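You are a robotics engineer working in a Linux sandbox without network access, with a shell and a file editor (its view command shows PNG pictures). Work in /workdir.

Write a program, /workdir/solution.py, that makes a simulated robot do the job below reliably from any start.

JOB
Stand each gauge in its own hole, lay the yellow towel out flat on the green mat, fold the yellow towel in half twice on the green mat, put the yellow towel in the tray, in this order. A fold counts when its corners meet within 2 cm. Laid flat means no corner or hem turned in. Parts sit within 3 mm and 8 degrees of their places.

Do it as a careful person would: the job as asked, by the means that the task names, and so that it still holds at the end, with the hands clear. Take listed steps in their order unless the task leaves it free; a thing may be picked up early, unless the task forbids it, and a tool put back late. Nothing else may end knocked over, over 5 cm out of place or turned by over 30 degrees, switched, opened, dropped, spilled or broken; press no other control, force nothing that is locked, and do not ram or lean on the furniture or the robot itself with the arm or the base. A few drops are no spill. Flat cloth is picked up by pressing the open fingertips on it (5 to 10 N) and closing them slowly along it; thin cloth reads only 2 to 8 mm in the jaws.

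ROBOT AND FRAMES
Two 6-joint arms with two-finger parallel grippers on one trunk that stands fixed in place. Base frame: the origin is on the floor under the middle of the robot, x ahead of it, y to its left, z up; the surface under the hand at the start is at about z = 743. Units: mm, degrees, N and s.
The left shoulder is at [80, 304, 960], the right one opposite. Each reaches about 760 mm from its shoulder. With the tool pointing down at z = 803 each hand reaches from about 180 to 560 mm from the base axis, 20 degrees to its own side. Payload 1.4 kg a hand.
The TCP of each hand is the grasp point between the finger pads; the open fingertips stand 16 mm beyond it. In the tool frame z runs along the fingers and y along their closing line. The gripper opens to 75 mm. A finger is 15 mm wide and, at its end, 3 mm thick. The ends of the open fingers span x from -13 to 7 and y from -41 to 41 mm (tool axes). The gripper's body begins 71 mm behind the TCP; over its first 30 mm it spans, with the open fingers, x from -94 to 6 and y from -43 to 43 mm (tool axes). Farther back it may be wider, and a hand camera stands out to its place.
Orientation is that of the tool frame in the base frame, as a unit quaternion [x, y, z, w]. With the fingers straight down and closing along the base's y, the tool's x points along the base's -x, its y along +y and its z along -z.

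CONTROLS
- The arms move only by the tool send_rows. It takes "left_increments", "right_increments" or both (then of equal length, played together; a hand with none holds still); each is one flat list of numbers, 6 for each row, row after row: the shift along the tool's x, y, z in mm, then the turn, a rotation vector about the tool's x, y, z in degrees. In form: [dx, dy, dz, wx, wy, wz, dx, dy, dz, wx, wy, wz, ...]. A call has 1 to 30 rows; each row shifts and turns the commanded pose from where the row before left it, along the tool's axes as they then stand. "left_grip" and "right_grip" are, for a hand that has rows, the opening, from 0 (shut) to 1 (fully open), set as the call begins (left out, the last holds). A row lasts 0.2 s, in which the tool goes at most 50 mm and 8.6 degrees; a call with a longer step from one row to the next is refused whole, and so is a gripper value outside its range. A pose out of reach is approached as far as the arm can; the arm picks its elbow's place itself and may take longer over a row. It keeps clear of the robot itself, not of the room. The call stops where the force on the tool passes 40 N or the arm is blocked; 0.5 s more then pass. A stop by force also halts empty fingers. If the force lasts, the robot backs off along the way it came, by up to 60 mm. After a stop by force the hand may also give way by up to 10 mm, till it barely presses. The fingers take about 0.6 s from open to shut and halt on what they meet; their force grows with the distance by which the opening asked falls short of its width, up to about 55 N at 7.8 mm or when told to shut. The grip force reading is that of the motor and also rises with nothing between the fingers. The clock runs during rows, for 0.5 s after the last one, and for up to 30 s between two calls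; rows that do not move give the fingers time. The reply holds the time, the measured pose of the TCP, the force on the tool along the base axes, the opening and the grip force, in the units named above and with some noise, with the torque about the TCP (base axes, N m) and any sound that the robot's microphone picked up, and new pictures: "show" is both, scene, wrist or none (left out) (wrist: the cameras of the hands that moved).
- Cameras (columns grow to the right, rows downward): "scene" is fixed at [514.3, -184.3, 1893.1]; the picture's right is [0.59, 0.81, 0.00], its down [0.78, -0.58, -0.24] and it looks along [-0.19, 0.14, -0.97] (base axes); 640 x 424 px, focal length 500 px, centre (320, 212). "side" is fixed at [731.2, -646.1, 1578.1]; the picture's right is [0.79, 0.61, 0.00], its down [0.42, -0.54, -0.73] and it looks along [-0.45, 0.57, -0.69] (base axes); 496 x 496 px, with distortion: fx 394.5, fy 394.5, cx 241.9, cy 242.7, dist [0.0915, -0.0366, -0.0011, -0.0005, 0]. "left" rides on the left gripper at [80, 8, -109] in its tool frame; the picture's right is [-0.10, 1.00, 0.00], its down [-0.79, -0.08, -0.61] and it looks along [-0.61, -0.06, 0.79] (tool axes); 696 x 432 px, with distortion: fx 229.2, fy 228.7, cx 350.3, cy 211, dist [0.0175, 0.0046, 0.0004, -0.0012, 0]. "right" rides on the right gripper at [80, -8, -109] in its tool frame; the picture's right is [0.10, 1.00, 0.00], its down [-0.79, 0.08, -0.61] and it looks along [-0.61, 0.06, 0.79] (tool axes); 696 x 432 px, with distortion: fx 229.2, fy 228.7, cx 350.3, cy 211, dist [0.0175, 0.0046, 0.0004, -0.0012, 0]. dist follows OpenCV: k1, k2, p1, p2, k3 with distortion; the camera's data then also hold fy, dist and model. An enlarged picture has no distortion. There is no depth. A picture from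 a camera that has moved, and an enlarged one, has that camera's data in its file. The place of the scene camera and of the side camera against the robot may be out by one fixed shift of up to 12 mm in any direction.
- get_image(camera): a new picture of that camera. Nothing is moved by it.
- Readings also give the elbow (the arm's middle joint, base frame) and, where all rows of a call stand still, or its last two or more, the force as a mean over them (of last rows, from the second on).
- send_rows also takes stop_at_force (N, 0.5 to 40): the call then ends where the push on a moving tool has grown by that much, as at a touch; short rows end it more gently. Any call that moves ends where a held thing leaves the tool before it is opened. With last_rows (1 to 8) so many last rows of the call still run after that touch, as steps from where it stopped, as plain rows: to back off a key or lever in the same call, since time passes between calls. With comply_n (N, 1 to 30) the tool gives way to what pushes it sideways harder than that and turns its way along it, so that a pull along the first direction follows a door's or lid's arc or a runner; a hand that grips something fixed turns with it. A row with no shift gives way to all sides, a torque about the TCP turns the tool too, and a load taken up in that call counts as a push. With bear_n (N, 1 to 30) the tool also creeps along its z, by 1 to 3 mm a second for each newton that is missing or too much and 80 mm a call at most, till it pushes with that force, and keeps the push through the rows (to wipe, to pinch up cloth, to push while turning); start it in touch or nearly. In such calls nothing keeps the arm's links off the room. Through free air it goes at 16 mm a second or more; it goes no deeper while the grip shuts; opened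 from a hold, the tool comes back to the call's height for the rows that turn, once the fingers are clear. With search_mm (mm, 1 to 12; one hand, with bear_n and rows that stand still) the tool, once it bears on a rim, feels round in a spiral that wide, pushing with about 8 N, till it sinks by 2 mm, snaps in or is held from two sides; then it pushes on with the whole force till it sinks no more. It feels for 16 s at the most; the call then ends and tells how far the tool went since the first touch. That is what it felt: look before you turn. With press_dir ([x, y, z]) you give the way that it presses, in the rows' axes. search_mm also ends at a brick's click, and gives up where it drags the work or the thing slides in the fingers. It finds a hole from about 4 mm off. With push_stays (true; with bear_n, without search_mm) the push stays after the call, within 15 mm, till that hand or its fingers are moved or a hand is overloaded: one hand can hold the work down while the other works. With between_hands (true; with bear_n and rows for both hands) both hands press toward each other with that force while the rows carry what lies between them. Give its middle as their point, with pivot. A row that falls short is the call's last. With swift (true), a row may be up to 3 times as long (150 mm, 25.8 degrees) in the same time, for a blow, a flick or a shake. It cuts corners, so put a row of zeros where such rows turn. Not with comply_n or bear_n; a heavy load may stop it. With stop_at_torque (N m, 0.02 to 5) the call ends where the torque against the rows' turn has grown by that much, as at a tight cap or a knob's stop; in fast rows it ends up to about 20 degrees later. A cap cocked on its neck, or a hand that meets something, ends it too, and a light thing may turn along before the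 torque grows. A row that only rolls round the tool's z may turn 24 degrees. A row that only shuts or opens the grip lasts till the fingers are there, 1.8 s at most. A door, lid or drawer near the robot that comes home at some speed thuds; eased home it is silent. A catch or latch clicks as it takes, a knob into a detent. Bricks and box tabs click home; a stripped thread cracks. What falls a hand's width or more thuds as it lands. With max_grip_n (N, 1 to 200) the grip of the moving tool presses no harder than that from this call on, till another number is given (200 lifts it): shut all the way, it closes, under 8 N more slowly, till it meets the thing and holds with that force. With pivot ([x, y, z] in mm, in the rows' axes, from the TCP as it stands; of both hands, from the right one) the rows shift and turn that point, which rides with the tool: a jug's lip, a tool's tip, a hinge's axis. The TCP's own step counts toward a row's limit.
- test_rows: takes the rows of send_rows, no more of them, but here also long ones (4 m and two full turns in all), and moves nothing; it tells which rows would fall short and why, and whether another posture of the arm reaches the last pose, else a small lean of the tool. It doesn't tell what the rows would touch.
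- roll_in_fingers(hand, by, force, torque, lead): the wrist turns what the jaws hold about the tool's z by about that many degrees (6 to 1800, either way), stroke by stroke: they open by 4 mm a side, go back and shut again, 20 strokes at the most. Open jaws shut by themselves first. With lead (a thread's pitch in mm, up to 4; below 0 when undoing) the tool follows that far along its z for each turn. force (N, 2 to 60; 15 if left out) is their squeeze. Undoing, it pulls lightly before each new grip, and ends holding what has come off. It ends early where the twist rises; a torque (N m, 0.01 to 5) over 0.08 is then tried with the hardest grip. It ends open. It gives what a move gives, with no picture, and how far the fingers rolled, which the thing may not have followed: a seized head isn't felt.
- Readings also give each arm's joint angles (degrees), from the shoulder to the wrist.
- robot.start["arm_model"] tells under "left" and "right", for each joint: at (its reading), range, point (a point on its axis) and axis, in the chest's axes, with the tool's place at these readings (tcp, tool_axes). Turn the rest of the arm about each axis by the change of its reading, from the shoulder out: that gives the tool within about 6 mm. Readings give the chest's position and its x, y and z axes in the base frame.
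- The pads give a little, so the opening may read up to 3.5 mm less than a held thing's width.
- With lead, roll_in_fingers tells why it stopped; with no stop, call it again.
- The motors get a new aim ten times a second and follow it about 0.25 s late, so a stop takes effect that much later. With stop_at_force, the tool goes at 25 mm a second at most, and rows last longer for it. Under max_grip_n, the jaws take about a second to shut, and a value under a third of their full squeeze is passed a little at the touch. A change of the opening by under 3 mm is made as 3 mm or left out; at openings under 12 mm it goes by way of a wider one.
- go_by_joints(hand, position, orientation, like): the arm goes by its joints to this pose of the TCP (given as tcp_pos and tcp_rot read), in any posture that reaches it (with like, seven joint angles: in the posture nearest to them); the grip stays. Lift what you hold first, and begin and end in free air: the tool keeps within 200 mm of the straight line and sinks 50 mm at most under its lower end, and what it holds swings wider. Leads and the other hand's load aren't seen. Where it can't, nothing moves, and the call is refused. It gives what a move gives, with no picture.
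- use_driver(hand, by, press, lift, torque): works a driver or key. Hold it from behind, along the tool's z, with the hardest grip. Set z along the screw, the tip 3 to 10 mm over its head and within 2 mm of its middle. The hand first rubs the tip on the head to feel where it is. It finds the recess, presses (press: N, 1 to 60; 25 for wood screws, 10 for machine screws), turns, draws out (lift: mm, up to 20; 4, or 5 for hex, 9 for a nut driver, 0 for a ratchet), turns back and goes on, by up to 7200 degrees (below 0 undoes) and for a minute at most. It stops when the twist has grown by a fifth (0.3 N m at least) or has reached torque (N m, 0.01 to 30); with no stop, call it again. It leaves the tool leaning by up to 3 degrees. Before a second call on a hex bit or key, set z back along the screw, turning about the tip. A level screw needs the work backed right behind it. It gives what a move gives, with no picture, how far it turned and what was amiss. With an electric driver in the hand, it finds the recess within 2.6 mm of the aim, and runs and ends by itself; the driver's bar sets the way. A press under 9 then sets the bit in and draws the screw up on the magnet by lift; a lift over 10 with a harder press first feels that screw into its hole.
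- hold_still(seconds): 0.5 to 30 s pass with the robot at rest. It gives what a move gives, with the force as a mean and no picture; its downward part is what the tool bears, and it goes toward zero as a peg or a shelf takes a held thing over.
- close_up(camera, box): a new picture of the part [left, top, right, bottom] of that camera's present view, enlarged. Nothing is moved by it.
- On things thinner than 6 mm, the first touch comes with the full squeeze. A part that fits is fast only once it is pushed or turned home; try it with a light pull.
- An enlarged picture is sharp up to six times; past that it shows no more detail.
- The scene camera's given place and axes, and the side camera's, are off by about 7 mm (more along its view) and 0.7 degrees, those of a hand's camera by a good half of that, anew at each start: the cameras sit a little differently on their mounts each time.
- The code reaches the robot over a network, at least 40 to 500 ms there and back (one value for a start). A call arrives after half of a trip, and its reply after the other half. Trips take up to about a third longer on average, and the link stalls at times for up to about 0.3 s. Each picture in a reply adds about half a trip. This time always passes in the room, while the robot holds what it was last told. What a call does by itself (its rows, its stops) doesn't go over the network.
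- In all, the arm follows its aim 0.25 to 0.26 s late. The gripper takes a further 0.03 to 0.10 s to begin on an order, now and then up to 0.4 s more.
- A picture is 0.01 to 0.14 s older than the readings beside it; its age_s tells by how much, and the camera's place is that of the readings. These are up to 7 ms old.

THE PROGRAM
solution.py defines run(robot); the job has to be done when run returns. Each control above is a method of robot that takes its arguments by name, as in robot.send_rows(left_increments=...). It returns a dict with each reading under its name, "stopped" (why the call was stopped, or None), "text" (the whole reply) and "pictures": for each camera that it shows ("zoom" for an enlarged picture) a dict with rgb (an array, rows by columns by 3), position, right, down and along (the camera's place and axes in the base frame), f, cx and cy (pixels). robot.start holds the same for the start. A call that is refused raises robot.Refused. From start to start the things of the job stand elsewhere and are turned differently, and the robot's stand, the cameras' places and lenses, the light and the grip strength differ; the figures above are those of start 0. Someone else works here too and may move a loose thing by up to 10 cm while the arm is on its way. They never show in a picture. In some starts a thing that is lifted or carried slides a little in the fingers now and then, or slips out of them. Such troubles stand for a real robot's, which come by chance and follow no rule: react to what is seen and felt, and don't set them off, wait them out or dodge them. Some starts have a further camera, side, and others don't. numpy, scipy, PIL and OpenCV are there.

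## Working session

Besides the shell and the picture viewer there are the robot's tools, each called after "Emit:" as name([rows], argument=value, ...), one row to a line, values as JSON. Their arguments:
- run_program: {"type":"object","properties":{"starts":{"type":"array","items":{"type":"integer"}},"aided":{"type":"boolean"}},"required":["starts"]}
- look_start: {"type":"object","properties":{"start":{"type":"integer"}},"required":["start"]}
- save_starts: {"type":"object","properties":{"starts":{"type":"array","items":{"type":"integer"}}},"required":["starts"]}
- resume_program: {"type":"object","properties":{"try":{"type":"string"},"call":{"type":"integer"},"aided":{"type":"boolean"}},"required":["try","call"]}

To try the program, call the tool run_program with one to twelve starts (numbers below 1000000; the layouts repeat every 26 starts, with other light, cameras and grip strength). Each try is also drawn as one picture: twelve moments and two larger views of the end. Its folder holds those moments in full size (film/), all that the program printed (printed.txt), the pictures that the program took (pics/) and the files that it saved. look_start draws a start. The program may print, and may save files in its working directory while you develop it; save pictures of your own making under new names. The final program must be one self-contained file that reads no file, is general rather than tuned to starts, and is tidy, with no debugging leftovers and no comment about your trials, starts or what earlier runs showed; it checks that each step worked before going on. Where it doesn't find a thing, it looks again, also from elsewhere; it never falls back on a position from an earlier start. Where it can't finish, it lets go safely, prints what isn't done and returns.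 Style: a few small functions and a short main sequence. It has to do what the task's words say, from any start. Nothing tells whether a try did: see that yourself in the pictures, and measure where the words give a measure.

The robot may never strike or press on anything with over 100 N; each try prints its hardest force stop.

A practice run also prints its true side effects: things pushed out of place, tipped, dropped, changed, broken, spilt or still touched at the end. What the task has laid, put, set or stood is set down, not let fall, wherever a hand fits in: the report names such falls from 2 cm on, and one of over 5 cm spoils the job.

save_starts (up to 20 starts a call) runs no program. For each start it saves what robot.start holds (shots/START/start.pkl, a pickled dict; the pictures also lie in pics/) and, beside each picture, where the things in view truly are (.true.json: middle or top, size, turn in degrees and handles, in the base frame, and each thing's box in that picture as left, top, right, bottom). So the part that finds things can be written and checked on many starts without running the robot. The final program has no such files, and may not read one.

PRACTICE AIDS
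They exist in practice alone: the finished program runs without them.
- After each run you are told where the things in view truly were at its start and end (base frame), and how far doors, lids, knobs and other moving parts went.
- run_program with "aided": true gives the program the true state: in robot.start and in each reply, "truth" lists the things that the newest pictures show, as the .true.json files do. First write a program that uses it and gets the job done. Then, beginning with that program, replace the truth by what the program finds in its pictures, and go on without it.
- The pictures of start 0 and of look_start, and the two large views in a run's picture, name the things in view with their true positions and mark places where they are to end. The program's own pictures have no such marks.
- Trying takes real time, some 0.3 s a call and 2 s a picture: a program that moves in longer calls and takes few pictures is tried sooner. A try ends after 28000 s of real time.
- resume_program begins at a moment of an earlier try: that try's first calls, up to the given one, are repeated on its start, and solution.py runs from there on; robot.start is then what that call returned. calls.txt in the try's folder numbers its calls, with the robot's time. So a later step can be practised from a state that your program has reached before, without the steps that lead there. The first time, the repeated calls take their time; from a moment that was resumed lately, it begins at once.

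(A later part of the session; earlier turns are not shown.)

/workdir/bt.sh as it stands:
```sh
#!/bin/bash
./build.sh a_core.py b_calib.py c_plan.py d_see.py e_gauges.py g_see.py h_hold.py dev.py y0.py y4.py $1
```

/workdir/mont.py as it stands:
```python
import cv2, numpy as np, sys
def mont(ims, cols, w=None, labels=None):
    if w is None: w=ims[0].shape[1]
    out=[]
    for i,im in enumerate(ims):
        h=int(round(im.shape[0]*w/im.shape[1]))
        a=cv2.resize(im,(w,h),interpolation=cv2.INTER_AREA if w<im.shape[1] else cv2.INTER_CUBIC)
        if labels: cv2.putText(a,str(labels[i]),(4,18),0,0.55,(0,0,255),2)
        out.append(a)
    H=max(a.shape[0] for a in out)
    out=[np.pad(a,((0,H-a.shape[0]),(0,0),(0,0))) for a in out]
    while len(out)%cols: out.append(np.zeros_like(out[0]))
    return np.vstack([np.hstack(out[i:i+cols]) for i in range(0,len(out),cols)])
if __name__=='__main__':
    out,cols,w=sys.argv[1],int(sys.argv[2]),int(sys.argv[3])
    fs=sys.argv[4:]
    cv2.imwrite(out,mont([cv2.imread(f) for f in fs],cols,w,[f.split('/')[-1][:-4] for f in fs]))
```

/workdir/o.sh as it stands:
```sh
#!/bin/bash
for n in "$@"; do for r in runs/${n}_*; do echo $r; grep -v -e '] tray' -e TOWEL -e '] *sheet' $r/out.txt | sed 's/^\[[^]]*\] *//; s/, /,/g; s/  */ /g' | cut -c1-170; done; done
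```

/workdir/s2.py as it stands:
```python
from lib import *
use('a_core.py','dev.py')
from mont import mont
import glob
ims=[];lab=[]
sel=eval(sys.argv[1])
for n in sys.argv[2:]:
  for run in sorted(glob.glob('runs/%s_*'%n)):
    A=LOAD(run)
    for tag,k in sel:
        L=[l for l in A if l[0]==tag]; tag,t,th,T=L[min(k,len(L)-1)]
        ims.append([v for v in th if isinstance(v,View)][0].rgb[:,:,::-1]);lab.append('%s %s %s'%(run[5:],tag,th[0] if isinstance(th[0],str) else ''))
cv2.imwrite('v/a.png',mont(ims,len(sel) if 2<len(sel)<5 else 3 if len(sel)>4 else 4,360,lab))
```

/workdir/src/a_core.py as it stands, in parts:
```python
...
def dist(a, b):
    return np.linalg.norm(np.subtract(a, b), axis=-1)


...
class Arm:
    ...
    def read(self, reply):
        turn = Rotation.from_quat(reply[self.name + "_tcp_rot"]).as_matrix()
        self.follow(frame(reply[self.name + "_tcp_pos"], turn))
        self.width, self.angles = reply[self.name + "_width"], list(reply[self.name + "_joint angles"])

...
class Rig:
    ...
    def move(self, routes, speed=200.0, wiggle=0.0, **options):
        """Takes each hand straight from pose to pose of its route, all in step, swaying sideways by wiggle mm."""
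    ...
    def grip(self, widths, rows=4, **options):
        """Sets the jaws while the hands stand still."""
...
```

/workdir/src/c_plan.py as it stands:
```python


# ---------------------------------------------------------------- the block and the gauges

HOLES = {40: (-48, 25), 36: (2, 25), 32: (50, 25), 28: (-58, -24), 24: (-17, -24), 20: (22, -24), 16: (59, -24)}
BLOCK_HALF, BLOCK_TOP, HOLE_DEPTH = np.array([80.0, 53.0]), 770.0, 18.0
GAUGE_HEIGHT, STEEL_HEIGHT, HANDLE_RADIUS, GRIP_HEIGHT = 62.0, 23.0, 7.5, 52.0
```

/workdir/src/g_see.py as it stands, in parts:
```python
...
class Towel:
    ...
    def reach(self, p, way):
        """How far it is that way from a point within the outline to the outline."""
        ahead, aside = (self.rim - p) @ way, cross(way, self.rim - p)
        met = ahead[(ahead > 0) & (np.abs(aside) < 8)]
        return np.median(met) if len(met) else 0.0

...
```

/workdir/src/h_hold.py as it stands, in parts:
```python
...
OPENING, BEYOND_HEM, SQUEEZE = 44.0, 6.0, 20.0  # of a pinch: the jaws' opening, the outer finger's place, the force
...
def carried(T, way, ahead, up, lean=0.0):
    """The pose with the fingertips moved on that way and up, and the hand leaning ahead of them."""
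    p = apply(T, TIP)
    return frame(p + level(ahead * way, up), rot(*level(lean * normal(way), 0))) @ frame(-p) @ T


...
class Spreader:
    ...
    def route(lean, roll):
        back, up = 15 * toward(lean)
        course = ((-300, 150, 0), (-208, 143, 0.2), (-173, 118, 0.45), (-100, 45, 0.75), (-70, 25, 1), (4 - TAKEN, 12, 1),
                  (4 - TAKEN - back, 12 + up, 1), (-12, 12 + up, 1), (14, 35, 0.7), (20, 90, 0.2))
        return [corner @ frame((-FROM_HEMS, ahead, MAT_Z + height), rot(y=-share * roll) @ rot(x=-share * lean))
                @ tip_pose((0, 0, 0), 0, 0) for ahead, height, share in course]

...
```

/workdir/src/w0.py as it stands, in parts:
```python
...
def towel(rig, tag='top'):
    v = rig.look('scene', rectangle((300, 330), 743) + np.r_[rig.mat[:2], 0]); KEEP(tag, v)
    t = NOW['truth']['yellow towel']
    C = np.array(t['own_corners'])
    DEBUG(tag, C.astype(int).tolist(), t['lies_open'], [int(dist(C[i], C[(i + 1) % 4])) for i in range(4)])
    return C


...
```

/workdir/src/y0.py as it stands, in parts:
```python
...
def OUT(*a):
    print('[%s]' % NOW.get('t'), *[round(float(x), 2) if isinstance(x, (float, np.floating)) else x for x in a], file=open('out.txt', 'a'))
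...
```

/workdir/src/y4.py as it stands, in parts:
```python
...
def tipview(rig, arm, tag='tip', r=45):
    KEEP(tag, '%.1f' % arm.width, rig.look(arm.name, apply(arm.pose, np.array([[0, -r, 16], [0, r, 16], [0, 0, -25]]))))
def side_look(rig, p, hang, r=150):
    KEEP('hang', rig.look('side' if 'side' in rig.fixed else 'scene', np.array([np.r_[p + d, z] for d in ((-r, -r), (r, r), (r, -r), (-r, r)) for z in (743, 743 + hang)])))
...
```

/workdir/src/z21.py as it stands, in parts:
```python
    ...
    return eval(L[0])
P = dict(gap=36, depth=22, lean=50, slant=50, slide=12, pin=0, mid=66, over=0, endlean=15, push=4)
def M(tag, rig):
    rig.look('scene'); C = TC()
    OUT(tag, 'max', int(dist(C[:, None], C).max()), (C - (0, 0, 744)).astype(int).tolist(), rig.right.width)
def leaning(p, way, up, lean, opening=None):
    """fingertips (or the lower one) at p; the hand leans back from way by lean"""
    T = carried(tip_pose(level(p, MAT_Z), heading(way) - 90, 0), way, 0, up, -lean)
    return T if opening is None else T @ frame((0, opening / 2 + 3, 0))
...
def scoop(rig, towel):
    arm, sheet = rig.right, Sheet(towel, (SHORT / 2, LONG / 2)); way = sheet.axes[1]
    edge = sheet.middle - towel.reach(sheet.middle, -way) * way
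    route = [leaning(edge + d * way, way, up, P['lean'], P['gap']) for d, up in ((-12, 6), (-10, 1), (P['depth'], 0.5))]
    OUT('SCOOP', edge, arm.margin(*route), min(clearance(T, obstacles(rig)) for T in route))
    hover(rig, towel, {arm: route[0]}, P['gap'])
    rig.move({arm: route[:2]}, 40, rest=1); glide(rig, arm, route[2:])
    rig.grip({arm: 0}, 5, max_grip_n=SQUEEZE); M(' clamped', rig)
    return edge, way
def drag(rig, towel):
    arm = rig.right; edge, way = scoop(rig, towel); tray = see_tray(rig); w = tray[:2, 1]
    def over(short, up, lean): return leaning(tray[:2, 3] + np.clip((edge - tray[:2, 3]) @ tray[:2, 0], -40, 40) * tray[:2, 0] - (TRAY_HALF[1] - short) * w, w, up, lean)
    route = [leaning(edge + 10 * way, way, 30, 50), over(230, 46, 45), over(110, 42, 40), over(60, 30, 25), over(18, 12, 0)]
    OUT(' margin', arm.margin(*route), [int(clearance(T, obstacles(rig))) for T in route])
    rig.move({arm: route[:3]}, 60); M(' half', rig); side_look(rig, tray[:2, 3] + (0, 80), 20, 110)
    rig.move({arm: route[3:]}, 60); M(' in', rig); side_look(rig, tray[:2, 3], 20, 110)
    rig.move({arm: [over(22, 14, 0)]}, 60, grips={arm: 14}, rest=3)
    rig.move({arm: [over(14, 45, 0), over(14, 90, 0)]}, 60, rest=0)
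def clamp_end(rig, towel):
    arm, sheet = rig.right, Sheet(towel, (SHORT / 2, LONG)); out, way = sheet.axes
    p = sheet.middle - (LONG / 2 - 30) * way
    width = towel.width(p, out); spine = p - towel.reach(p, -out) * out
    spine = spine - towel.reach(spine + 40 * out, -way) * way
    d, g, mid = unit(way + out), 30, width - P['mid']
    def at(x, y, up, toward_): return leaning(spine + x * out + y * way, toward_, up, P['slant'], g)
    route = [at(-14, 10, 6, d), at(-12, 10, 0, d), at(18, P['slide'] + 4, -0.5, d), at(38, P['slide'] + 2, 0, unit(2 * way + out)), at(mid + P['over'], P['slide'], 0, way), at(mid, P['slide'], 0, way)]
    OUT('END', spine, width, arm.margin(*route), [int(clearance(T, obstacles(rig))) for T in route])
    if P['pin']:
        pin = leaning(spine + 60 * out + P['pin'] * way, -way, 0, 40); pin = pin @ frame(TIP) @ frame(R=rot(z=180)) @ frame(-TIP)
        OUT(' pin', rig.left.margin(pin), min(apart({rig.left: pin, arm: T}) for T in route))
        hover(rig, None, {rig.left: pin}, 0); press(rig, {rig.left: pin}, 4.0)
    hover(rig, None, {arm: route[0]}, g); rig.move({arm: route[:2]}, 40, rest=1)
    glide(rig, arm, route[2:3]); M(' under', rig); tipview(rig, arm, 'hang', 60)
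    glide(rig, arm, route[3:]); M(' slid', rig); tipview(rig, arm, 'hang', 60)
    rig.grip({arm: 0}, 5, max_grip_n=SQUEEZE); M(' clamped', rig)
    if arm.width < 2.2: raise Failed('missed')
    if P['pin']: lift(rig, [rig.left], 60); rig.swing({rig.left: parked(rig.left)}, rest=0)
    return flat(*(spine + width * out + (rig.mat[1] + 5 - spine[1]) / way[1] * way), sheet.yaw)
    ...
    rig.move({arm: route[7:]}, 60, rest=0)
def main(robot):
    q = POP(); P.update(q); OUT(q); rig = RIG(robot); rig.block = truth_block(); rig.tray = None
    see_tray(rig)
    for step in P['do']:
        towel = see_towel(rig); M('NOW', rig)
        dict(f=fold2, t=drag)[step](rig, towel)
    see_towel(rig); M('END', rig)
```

```bash
cd /workdir && python3 - <<'E'
s=open('src/z21.py').read()
a=s.index('def clamp_end'); b=s.index('def main')
s=s[:a]+s[b:]
s=s.replace("dict(f=fold2, t=drag)","dict(f=fold_second, t=drag)")
s=s.replace("P = dict(gap=36, depth=22, lean=50, slant=50, slide=12, pin=0, mid=66, over=0, endlean=15, push=4)","P = dict(gap=36, depth=22, lean=50, close=(0, 0), xoff=0, up=46, dlean=45, speed=60)")
s=s.replace("edge = sheet.middle - towel.reach(sheet.middle, -way) * way","edge = sheet.middle + P['xoff'] * sheet.axes[0]; edge = edge - towel.reach(edge, -way) * way")
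s=s.replace("    rig.grip({arm: 0}, 5, max_grip_n=SQUEEZE); M(' clamped', rig)\n    return","""    M(' under', rig); tipview(rig, arm, 'hang', 60)
    rig.move({arm: [carried(route[-1], way, *P['close'])]}, 20, pressing=True, grips={arm: 0}, max_grip_n=SQUEEZE, rest=5); M(' clamped', rig); tipview(rig, arm, 'hang', 60)
    return""")
s=s.replace("route = [leaning(edge + 10 * way, way, 30, 50), over(230, 46, 45), over(110, 42, 40)","route = [leaning(edge - 0 * way, way, 22, 50), over(235, P['up'], P['dlean']), over(110, P['up'] - 6, 40)")
s=s.replace("rig.move({arm: route[:3]}, 60); M(' half', rig); side_look(rig, tray[:2, 3] + (0, 80), 20, 110)","rig.move({arm: route[:2]}, P['speed']); M(' rim', rig); side_look(rig, tray[:2, 3] + (0, 200), 20, 110); rig.move({arm: route[2:3]}, P['speed']); M(' half', rig)")
s=s.replace("""OUT(tag, 'max', int(dist(C[:, None], C).max()), (C - (0, 0, 744)).astype(int).tolist(), rig.right.width)""","""m = C[np.argsort(C[:, 2])[:2]].mean(0) if 'm' not in P else C[P['m']].mean(0); P.setdefault('m', np.argsort(C[:, 2])[:2])
    OUT(tag, 'max', int(dist(C[:, None], C).max()), (C - m * (1, 1, 0) - (0, 0, 744)).astype(int).tolist(), m[:2].astype(int), rig.right.width)""")
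open('src/z22.py','w').write(s)
E
./bt.sh z22.py; printf "dict(do='t',close=(-20,-10))\ndict(do='t',xoff=12,close=(-12,-12))\n" > queue.txt
```

```text
(no output)
```

Emit:
resume_program(try="092_start8", call=126, aided=true)

```text
start 8: the program ran to its end; ended at 285 s after 32 calls; force stops 0; side effects: none; picture: runs/098_start8/film.png
truly, at the start (base frame, mm): oak block middle [532.0, 297.0, 755.0], turned -72.0 degrees; sixteen millimetre gauge middle [416.0, 358.0, 771.0], turned -154.0 degrees; twenty millimetre gauge middle [356.0, 326.0, 771.0], turned -8.0 degrees; twenty-four millimetre gauge middle [359.0, 259.0, 771.0], turned -20.0 degrees; twenty-eight millimetre gauge middle [295.0, 363.0, 771.0], turned 137.0 degrees; thirty-two millimetre gauge middle [416.0, 302.0, 771.0], turned 71.0 degrees; thirty-six millimetre gauge middle [380.0, 416.0, 771.0], turned 33.0 degrees; forty millimetre gauge middle [601.0, 451.0, 771.0], turned -25.0 degrees; yellow towel middle [364.0, -148.0, 764.0], its own corners [[345.0, -200.0, 744.0], [413.0, -244.0, 757.0], [444.0, -191.0, 744.0], [337.0, 3.0, 744.0]], 27% lying open; green mat top [505.0, -50.0, 743.0], turned -90.0 degrees; tray top [420.0, -435.0, 744.0], turned -90.0 degrees
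truly, at the end (base frame, mm): oak block middle [532.0, 297.0, 755.0], turned -72.0 degrees; sixteen millimetre gauge middle [416.0, 358.0, 771.0], turned -154.0 degrees; twenty millimetre gauge middle [356.0, 326.0, 771.0], turned -8.0 degrees; twenty-four millimetre gauge middle [359.0, 259.0, 771.0], turned -20.0 degrees; twenty-eight millimetre gauge middle [295.0, 363.0, 771.0], turned 137.0 degrees; thirty-two millimetre gauge middle [416.0, 302.0, 771.0], turned 71.0 degrees; thirty-six millimetre gauge middle [380.0, 416.0, 771.0], turned 33.0 degrees; forty millimetre gauge middle [601.0, 451.0, 771.0], turned -25.0 degrees; yellow towel middle [427.0, -400.0, 754.0], its own corners [[494.0, -344.0, 788.0], [492.0, -347.0, 782.0], [484.0, -306.0, 766.0], [478.0, -303.0, 762.0]], 26% lying open; green mat top [505.0, -50.0, 743.0], turned -90.0 degrees; tray top [420.0, -435.0, 744.0], turned -90.0 degrees; tray middle [420.0, -435.0, 755.0], turned -90.0 degrees
real 107 cpu 2
```

Emit:
resume_program(try="092_start8", call=126, aided=true)

```text
start 8: the program ran to its end; ended at 286 s after 32 calls; force stops 0; side effects: none; picture: runs/099_start8/film.png
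truly, at the start (base frame, mm): oak block middle [532.0, 297.0, 755.0], turned -72.0 degrees; sixteen millimetre gauge middle [416.0, 358.0, 771.0], turned -154.0 degrees; twenty millimetre gauge middle [356.0, 326.0, 771.0], turned -8.0 degrees; twenty-four millimetre gauge middle [359.0, 259.0, 771.0], turned -20.0 degrees; twenty-eight millimetre gauge middle [295.0, 363.0, 771.0], turned 137.0 degrees; thirty-two millimetre gauge middle [416.0, 302.0, 771.0], turned 71.0 degrees; thirty-six millimetre gauge middle [380.0, 416.0, 771.0], turned 33.0 degrees; forty millimetre gauge middle [601.0, 451.0, 771.0], turned -25.0 degrees; yellow towel middle [364.0, -148.0, 764.0], its own corners [[345.0, -200.0, 744.0], [413.0, -244.0, 757.0], [444.0, -191.0, 744.0], [337.0, 3.0, 744.0]], 27% lying open; green mat top [505.0, -50.0, 743.0], turned -90.0 degrees; tray top [420.0, -435.0, 744.0], turned -90.0 degrees
truly, at the end (base frame, mm): oak block middle [532.0, 297.0, 755.0], turned -72.0 degrees; sixteen millimetre gauge middle [416.0, 358.0, 771.0], turned -154.0 degrees; twenty millimetre gauge middle [356.0, 326.0, 771.0], turned -8.0 degrees; twenty-four millimetre gauge middle [359.0, 259.0, 771.0], turned -20.0 degrees; twenty-eight millimetre gauge middle [295.0, 363.0, 771.0], turned 137.0 degrees; thirty-two millimetre gauge middle [416.0, 302.0, 771.0], turned 71.0 degrees; thirty-six millimetre gauge middle [380.0, 416.0, 771.0], turned 33.0 degrees; forty millimetre gauge middle [601.0, 451.0, 771.0], turned -25.0 degrees; yellow towel middle [430.0, -413.0, 750.0], its own corners [[503.0, -346.0, 760.0], [499.0, -344.0, 763.0], [488.0, -345.0, 775.0], [486.0, -343.0, 775.0]], 25% lying open; green mat top [505.0, -50.0, 743.0], turned -90.0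 degrees; tray top [420.0, -435.0, 744.0], turned -90.0 degrees; tray middle [420.0, -435.0, 755.0], turned -90.0 degrees
real 105 cpu 2
```

```bash
cd /workdir; ./o.sh 098 099; python3 s2.py "[('hang',0),('hang',1),('hang',2),('towel',1)]" 098 099
```

```text
runs/098_start8
{'do': 't','close': (-20,-10)}
NOW max 17 [[6,-8,19],[3,-12,16],[2,-1,7],[-2,1,6]] [477 -48] 30.4
SCOOP [ 424.1 -247.2] 28.25 3.6
glide [-2. 3. 0.] [0. 0. 0.] -0.34
under max 18 [[6,-6,19],[3,-11,16],[2,-1,6],[-2,1,5]] [477 -46] 36.6
clamped max 22 [[8,-14,19],[4,-18,16],[2,-1,7],[-2,1,6]] [477 -46] 3.1
margin 8.56 [-3,11,46,25,-5]
rim max 34 [[14,-28,17],[10,-31,14],[2,-1,10],[-2,1,8]] [482 -87] 2.8
half max 36 [[13,-30,17],[10,-33,14],[2,-1,10],[-2,1,8]] [ 491 -210] 2.8
in max 50 [[13,-38,44],[11,-41,38],[3,-1,22],[-3,1,18]] [ 480 -304] 3.1
END max 51 [[13,-39,44],[11,-42,38],[3,-1,22],[-3,1,18]] [ 481 -304] 13.9
runs/099_start8
{'do': 't','xoff': 12,'close': (-12,-12)}
NOW max 17 [[6,-8,19],[3,-12,16],[2,-1,7],[-2,1,6]] [477 -48] 30.4
SCOOP [ 436. -246.6] 26.24 3.6
glide [-0.6 0.7 0. ] [0. 0. 0.] -0.23
under max 16 [[5,-7,18],[2,-11,16],[2,-1,6],[-2,1,5]] [477 -47] 36.6
clamped max 26 [[9,-18,20],[4,-20,15],[2,-1,7],[-2,1,6]] [477 -46] 3.4
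margin 5.5 [-3,11,46,25,-5]
rim max 39 [[12,-34,19],[8,-36,15],[1,-1,10],[-1,1,7]] [483 -94] 3.4
half max 37 [[10,-33,18],[5,-35,14],[1,-1,10],[-1,1,8]] [ 497 -223] 3.4
in max 23 [[16,-2,16],[12,0,19],[1,-1,31],[-1,1,32]] [ 487 -344] 3.4
END max 22 [[16,-2,16],[12,0,19],[1,-1,31],[-1,1,31]] [ 487 -344] 14.3
```

View /workdir/v/a.png

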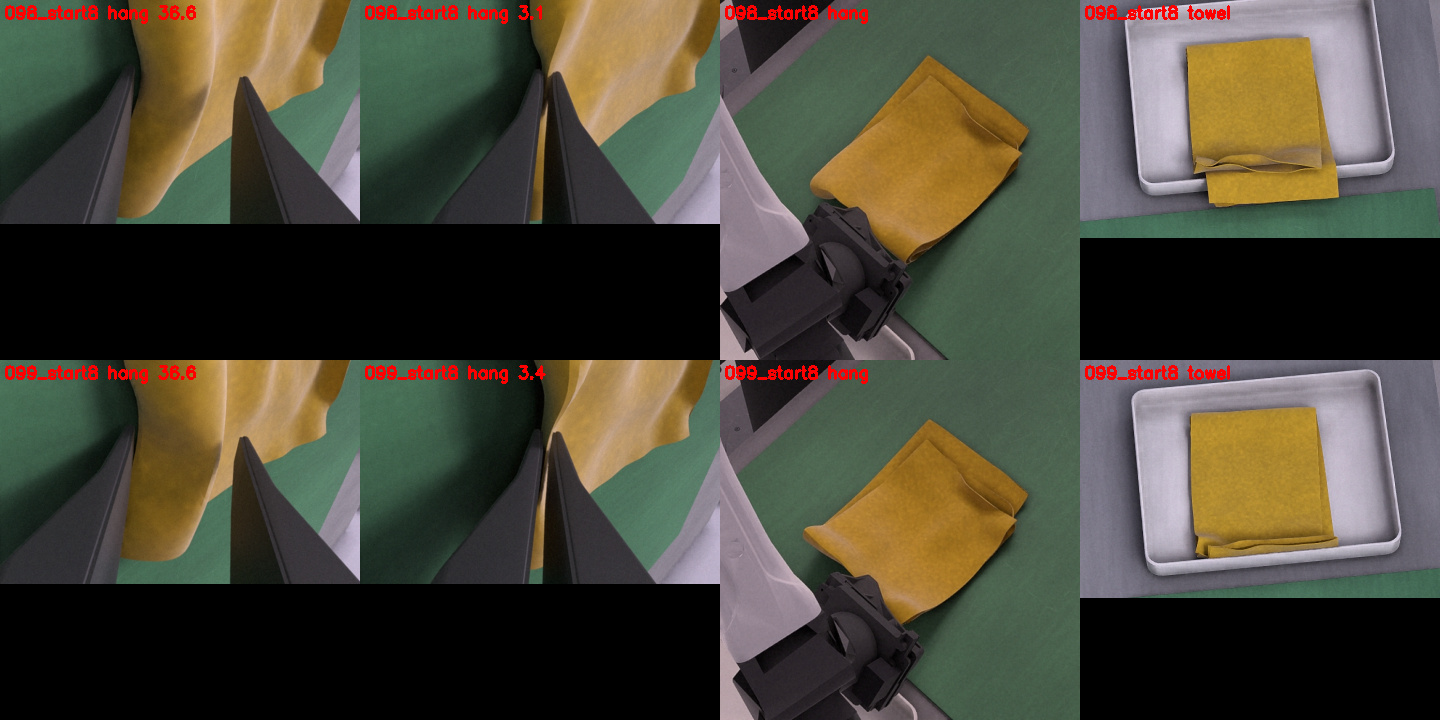

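```bash
cd /workdir; ls; wc -l src/*; cat bt.sh; cat build.sh
```

```text
__pycache__
around.pkl
bl.pkl
bt.sh
build.sh
cal.pkl
cam.py
e2.py
f2.py
kin.py
last.py
lays.py
lib.py
mont.py
mv.py
mv2.py
o.sh
off.py
pics
poses.pkl
queue.txt
res.sh
runs
s2.py
shots
show.py
show2.py
solution.py
src
src_ctx3
start0
state
t1.py
t10.py
t11.py
t12.py
t13.py
t14.py
t15.py
t16.py
t17.py
t18.py
t19.py
t2.py
t20.py
t21.py
t22.py
t23.py
t24.py
t25.py
t26.py
t27.py
t28.py
t29.py
t3.py
t30.py
t31.py
t32.py
t33.py
t34.py
t35.py
t36.py
t4.py
t40.py
t41.py
t42.py
t43.py
t44.py
t5.py
t50.py
t51.py
t52.py
t53.py
t6.py
t60.py
t61.py
t62.py
t63.py
t7.py
t70.py
t71.py
t8.py
t80.py
t9.py
tab.py
v
vs.py
   448 src/a_core.py
   132 src/b_calib.py
     7 src/c_plan.py
   173 src/d_see.py
    73 src/dev.py
   452 src/e_gauges.py
   288 src/f_towel.py
   176 src/g_see.py
   501 src/h_hold.py
   454 src/h_hold_ctx10.txt
   432 src/h_hold_ctx8.txt
    87 src/w0.py
    16 src/w1.py
    29 src/w2.py
    80 src/w3.py
    72 src/w4.py
    40 src/w5.py
    25 src/x1.py
    56 src/x2.py
    18 src/x3.py
    55 src/x4.py
    31 src/x5.py
     7 src/x6.py
    25 src/y0.py
    59 src/y1.py
   104 src/y2.py
    21 src/y3.py
    31 src/y4.py
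    32 src/z1.py
    37 src/z10.py
    36 src/z11.py
    52 src/z12.py
    24 src/z13.py
    46 src/z14.py
    58 src/z15.py
    33 src/z16.py
     8 src/z17.py
    20 src/z18.py
    39 src/z19.py
    14 src/z2.py
    47 src/z20.py
    77 src/z21.py
    48 src/z22.py
     6 src/z3.py
    15 src/z4.py
     8 src/z5.py
    11 src/z6.py
     8 src/z7.py
     6 src/z8.py
    44 src/z9.py
  4561 total
#!/bin/bash
./build.sh a_core.py b_calib.py c_plan.py d_see.py e_gauges.py g_see.py h_hold.py dev.py y0.py y4.py $1
#!/bin/bash
cd /workdir/src; cat "$@" > ../solution.py; python3 -m py_compile ../solution.py
```

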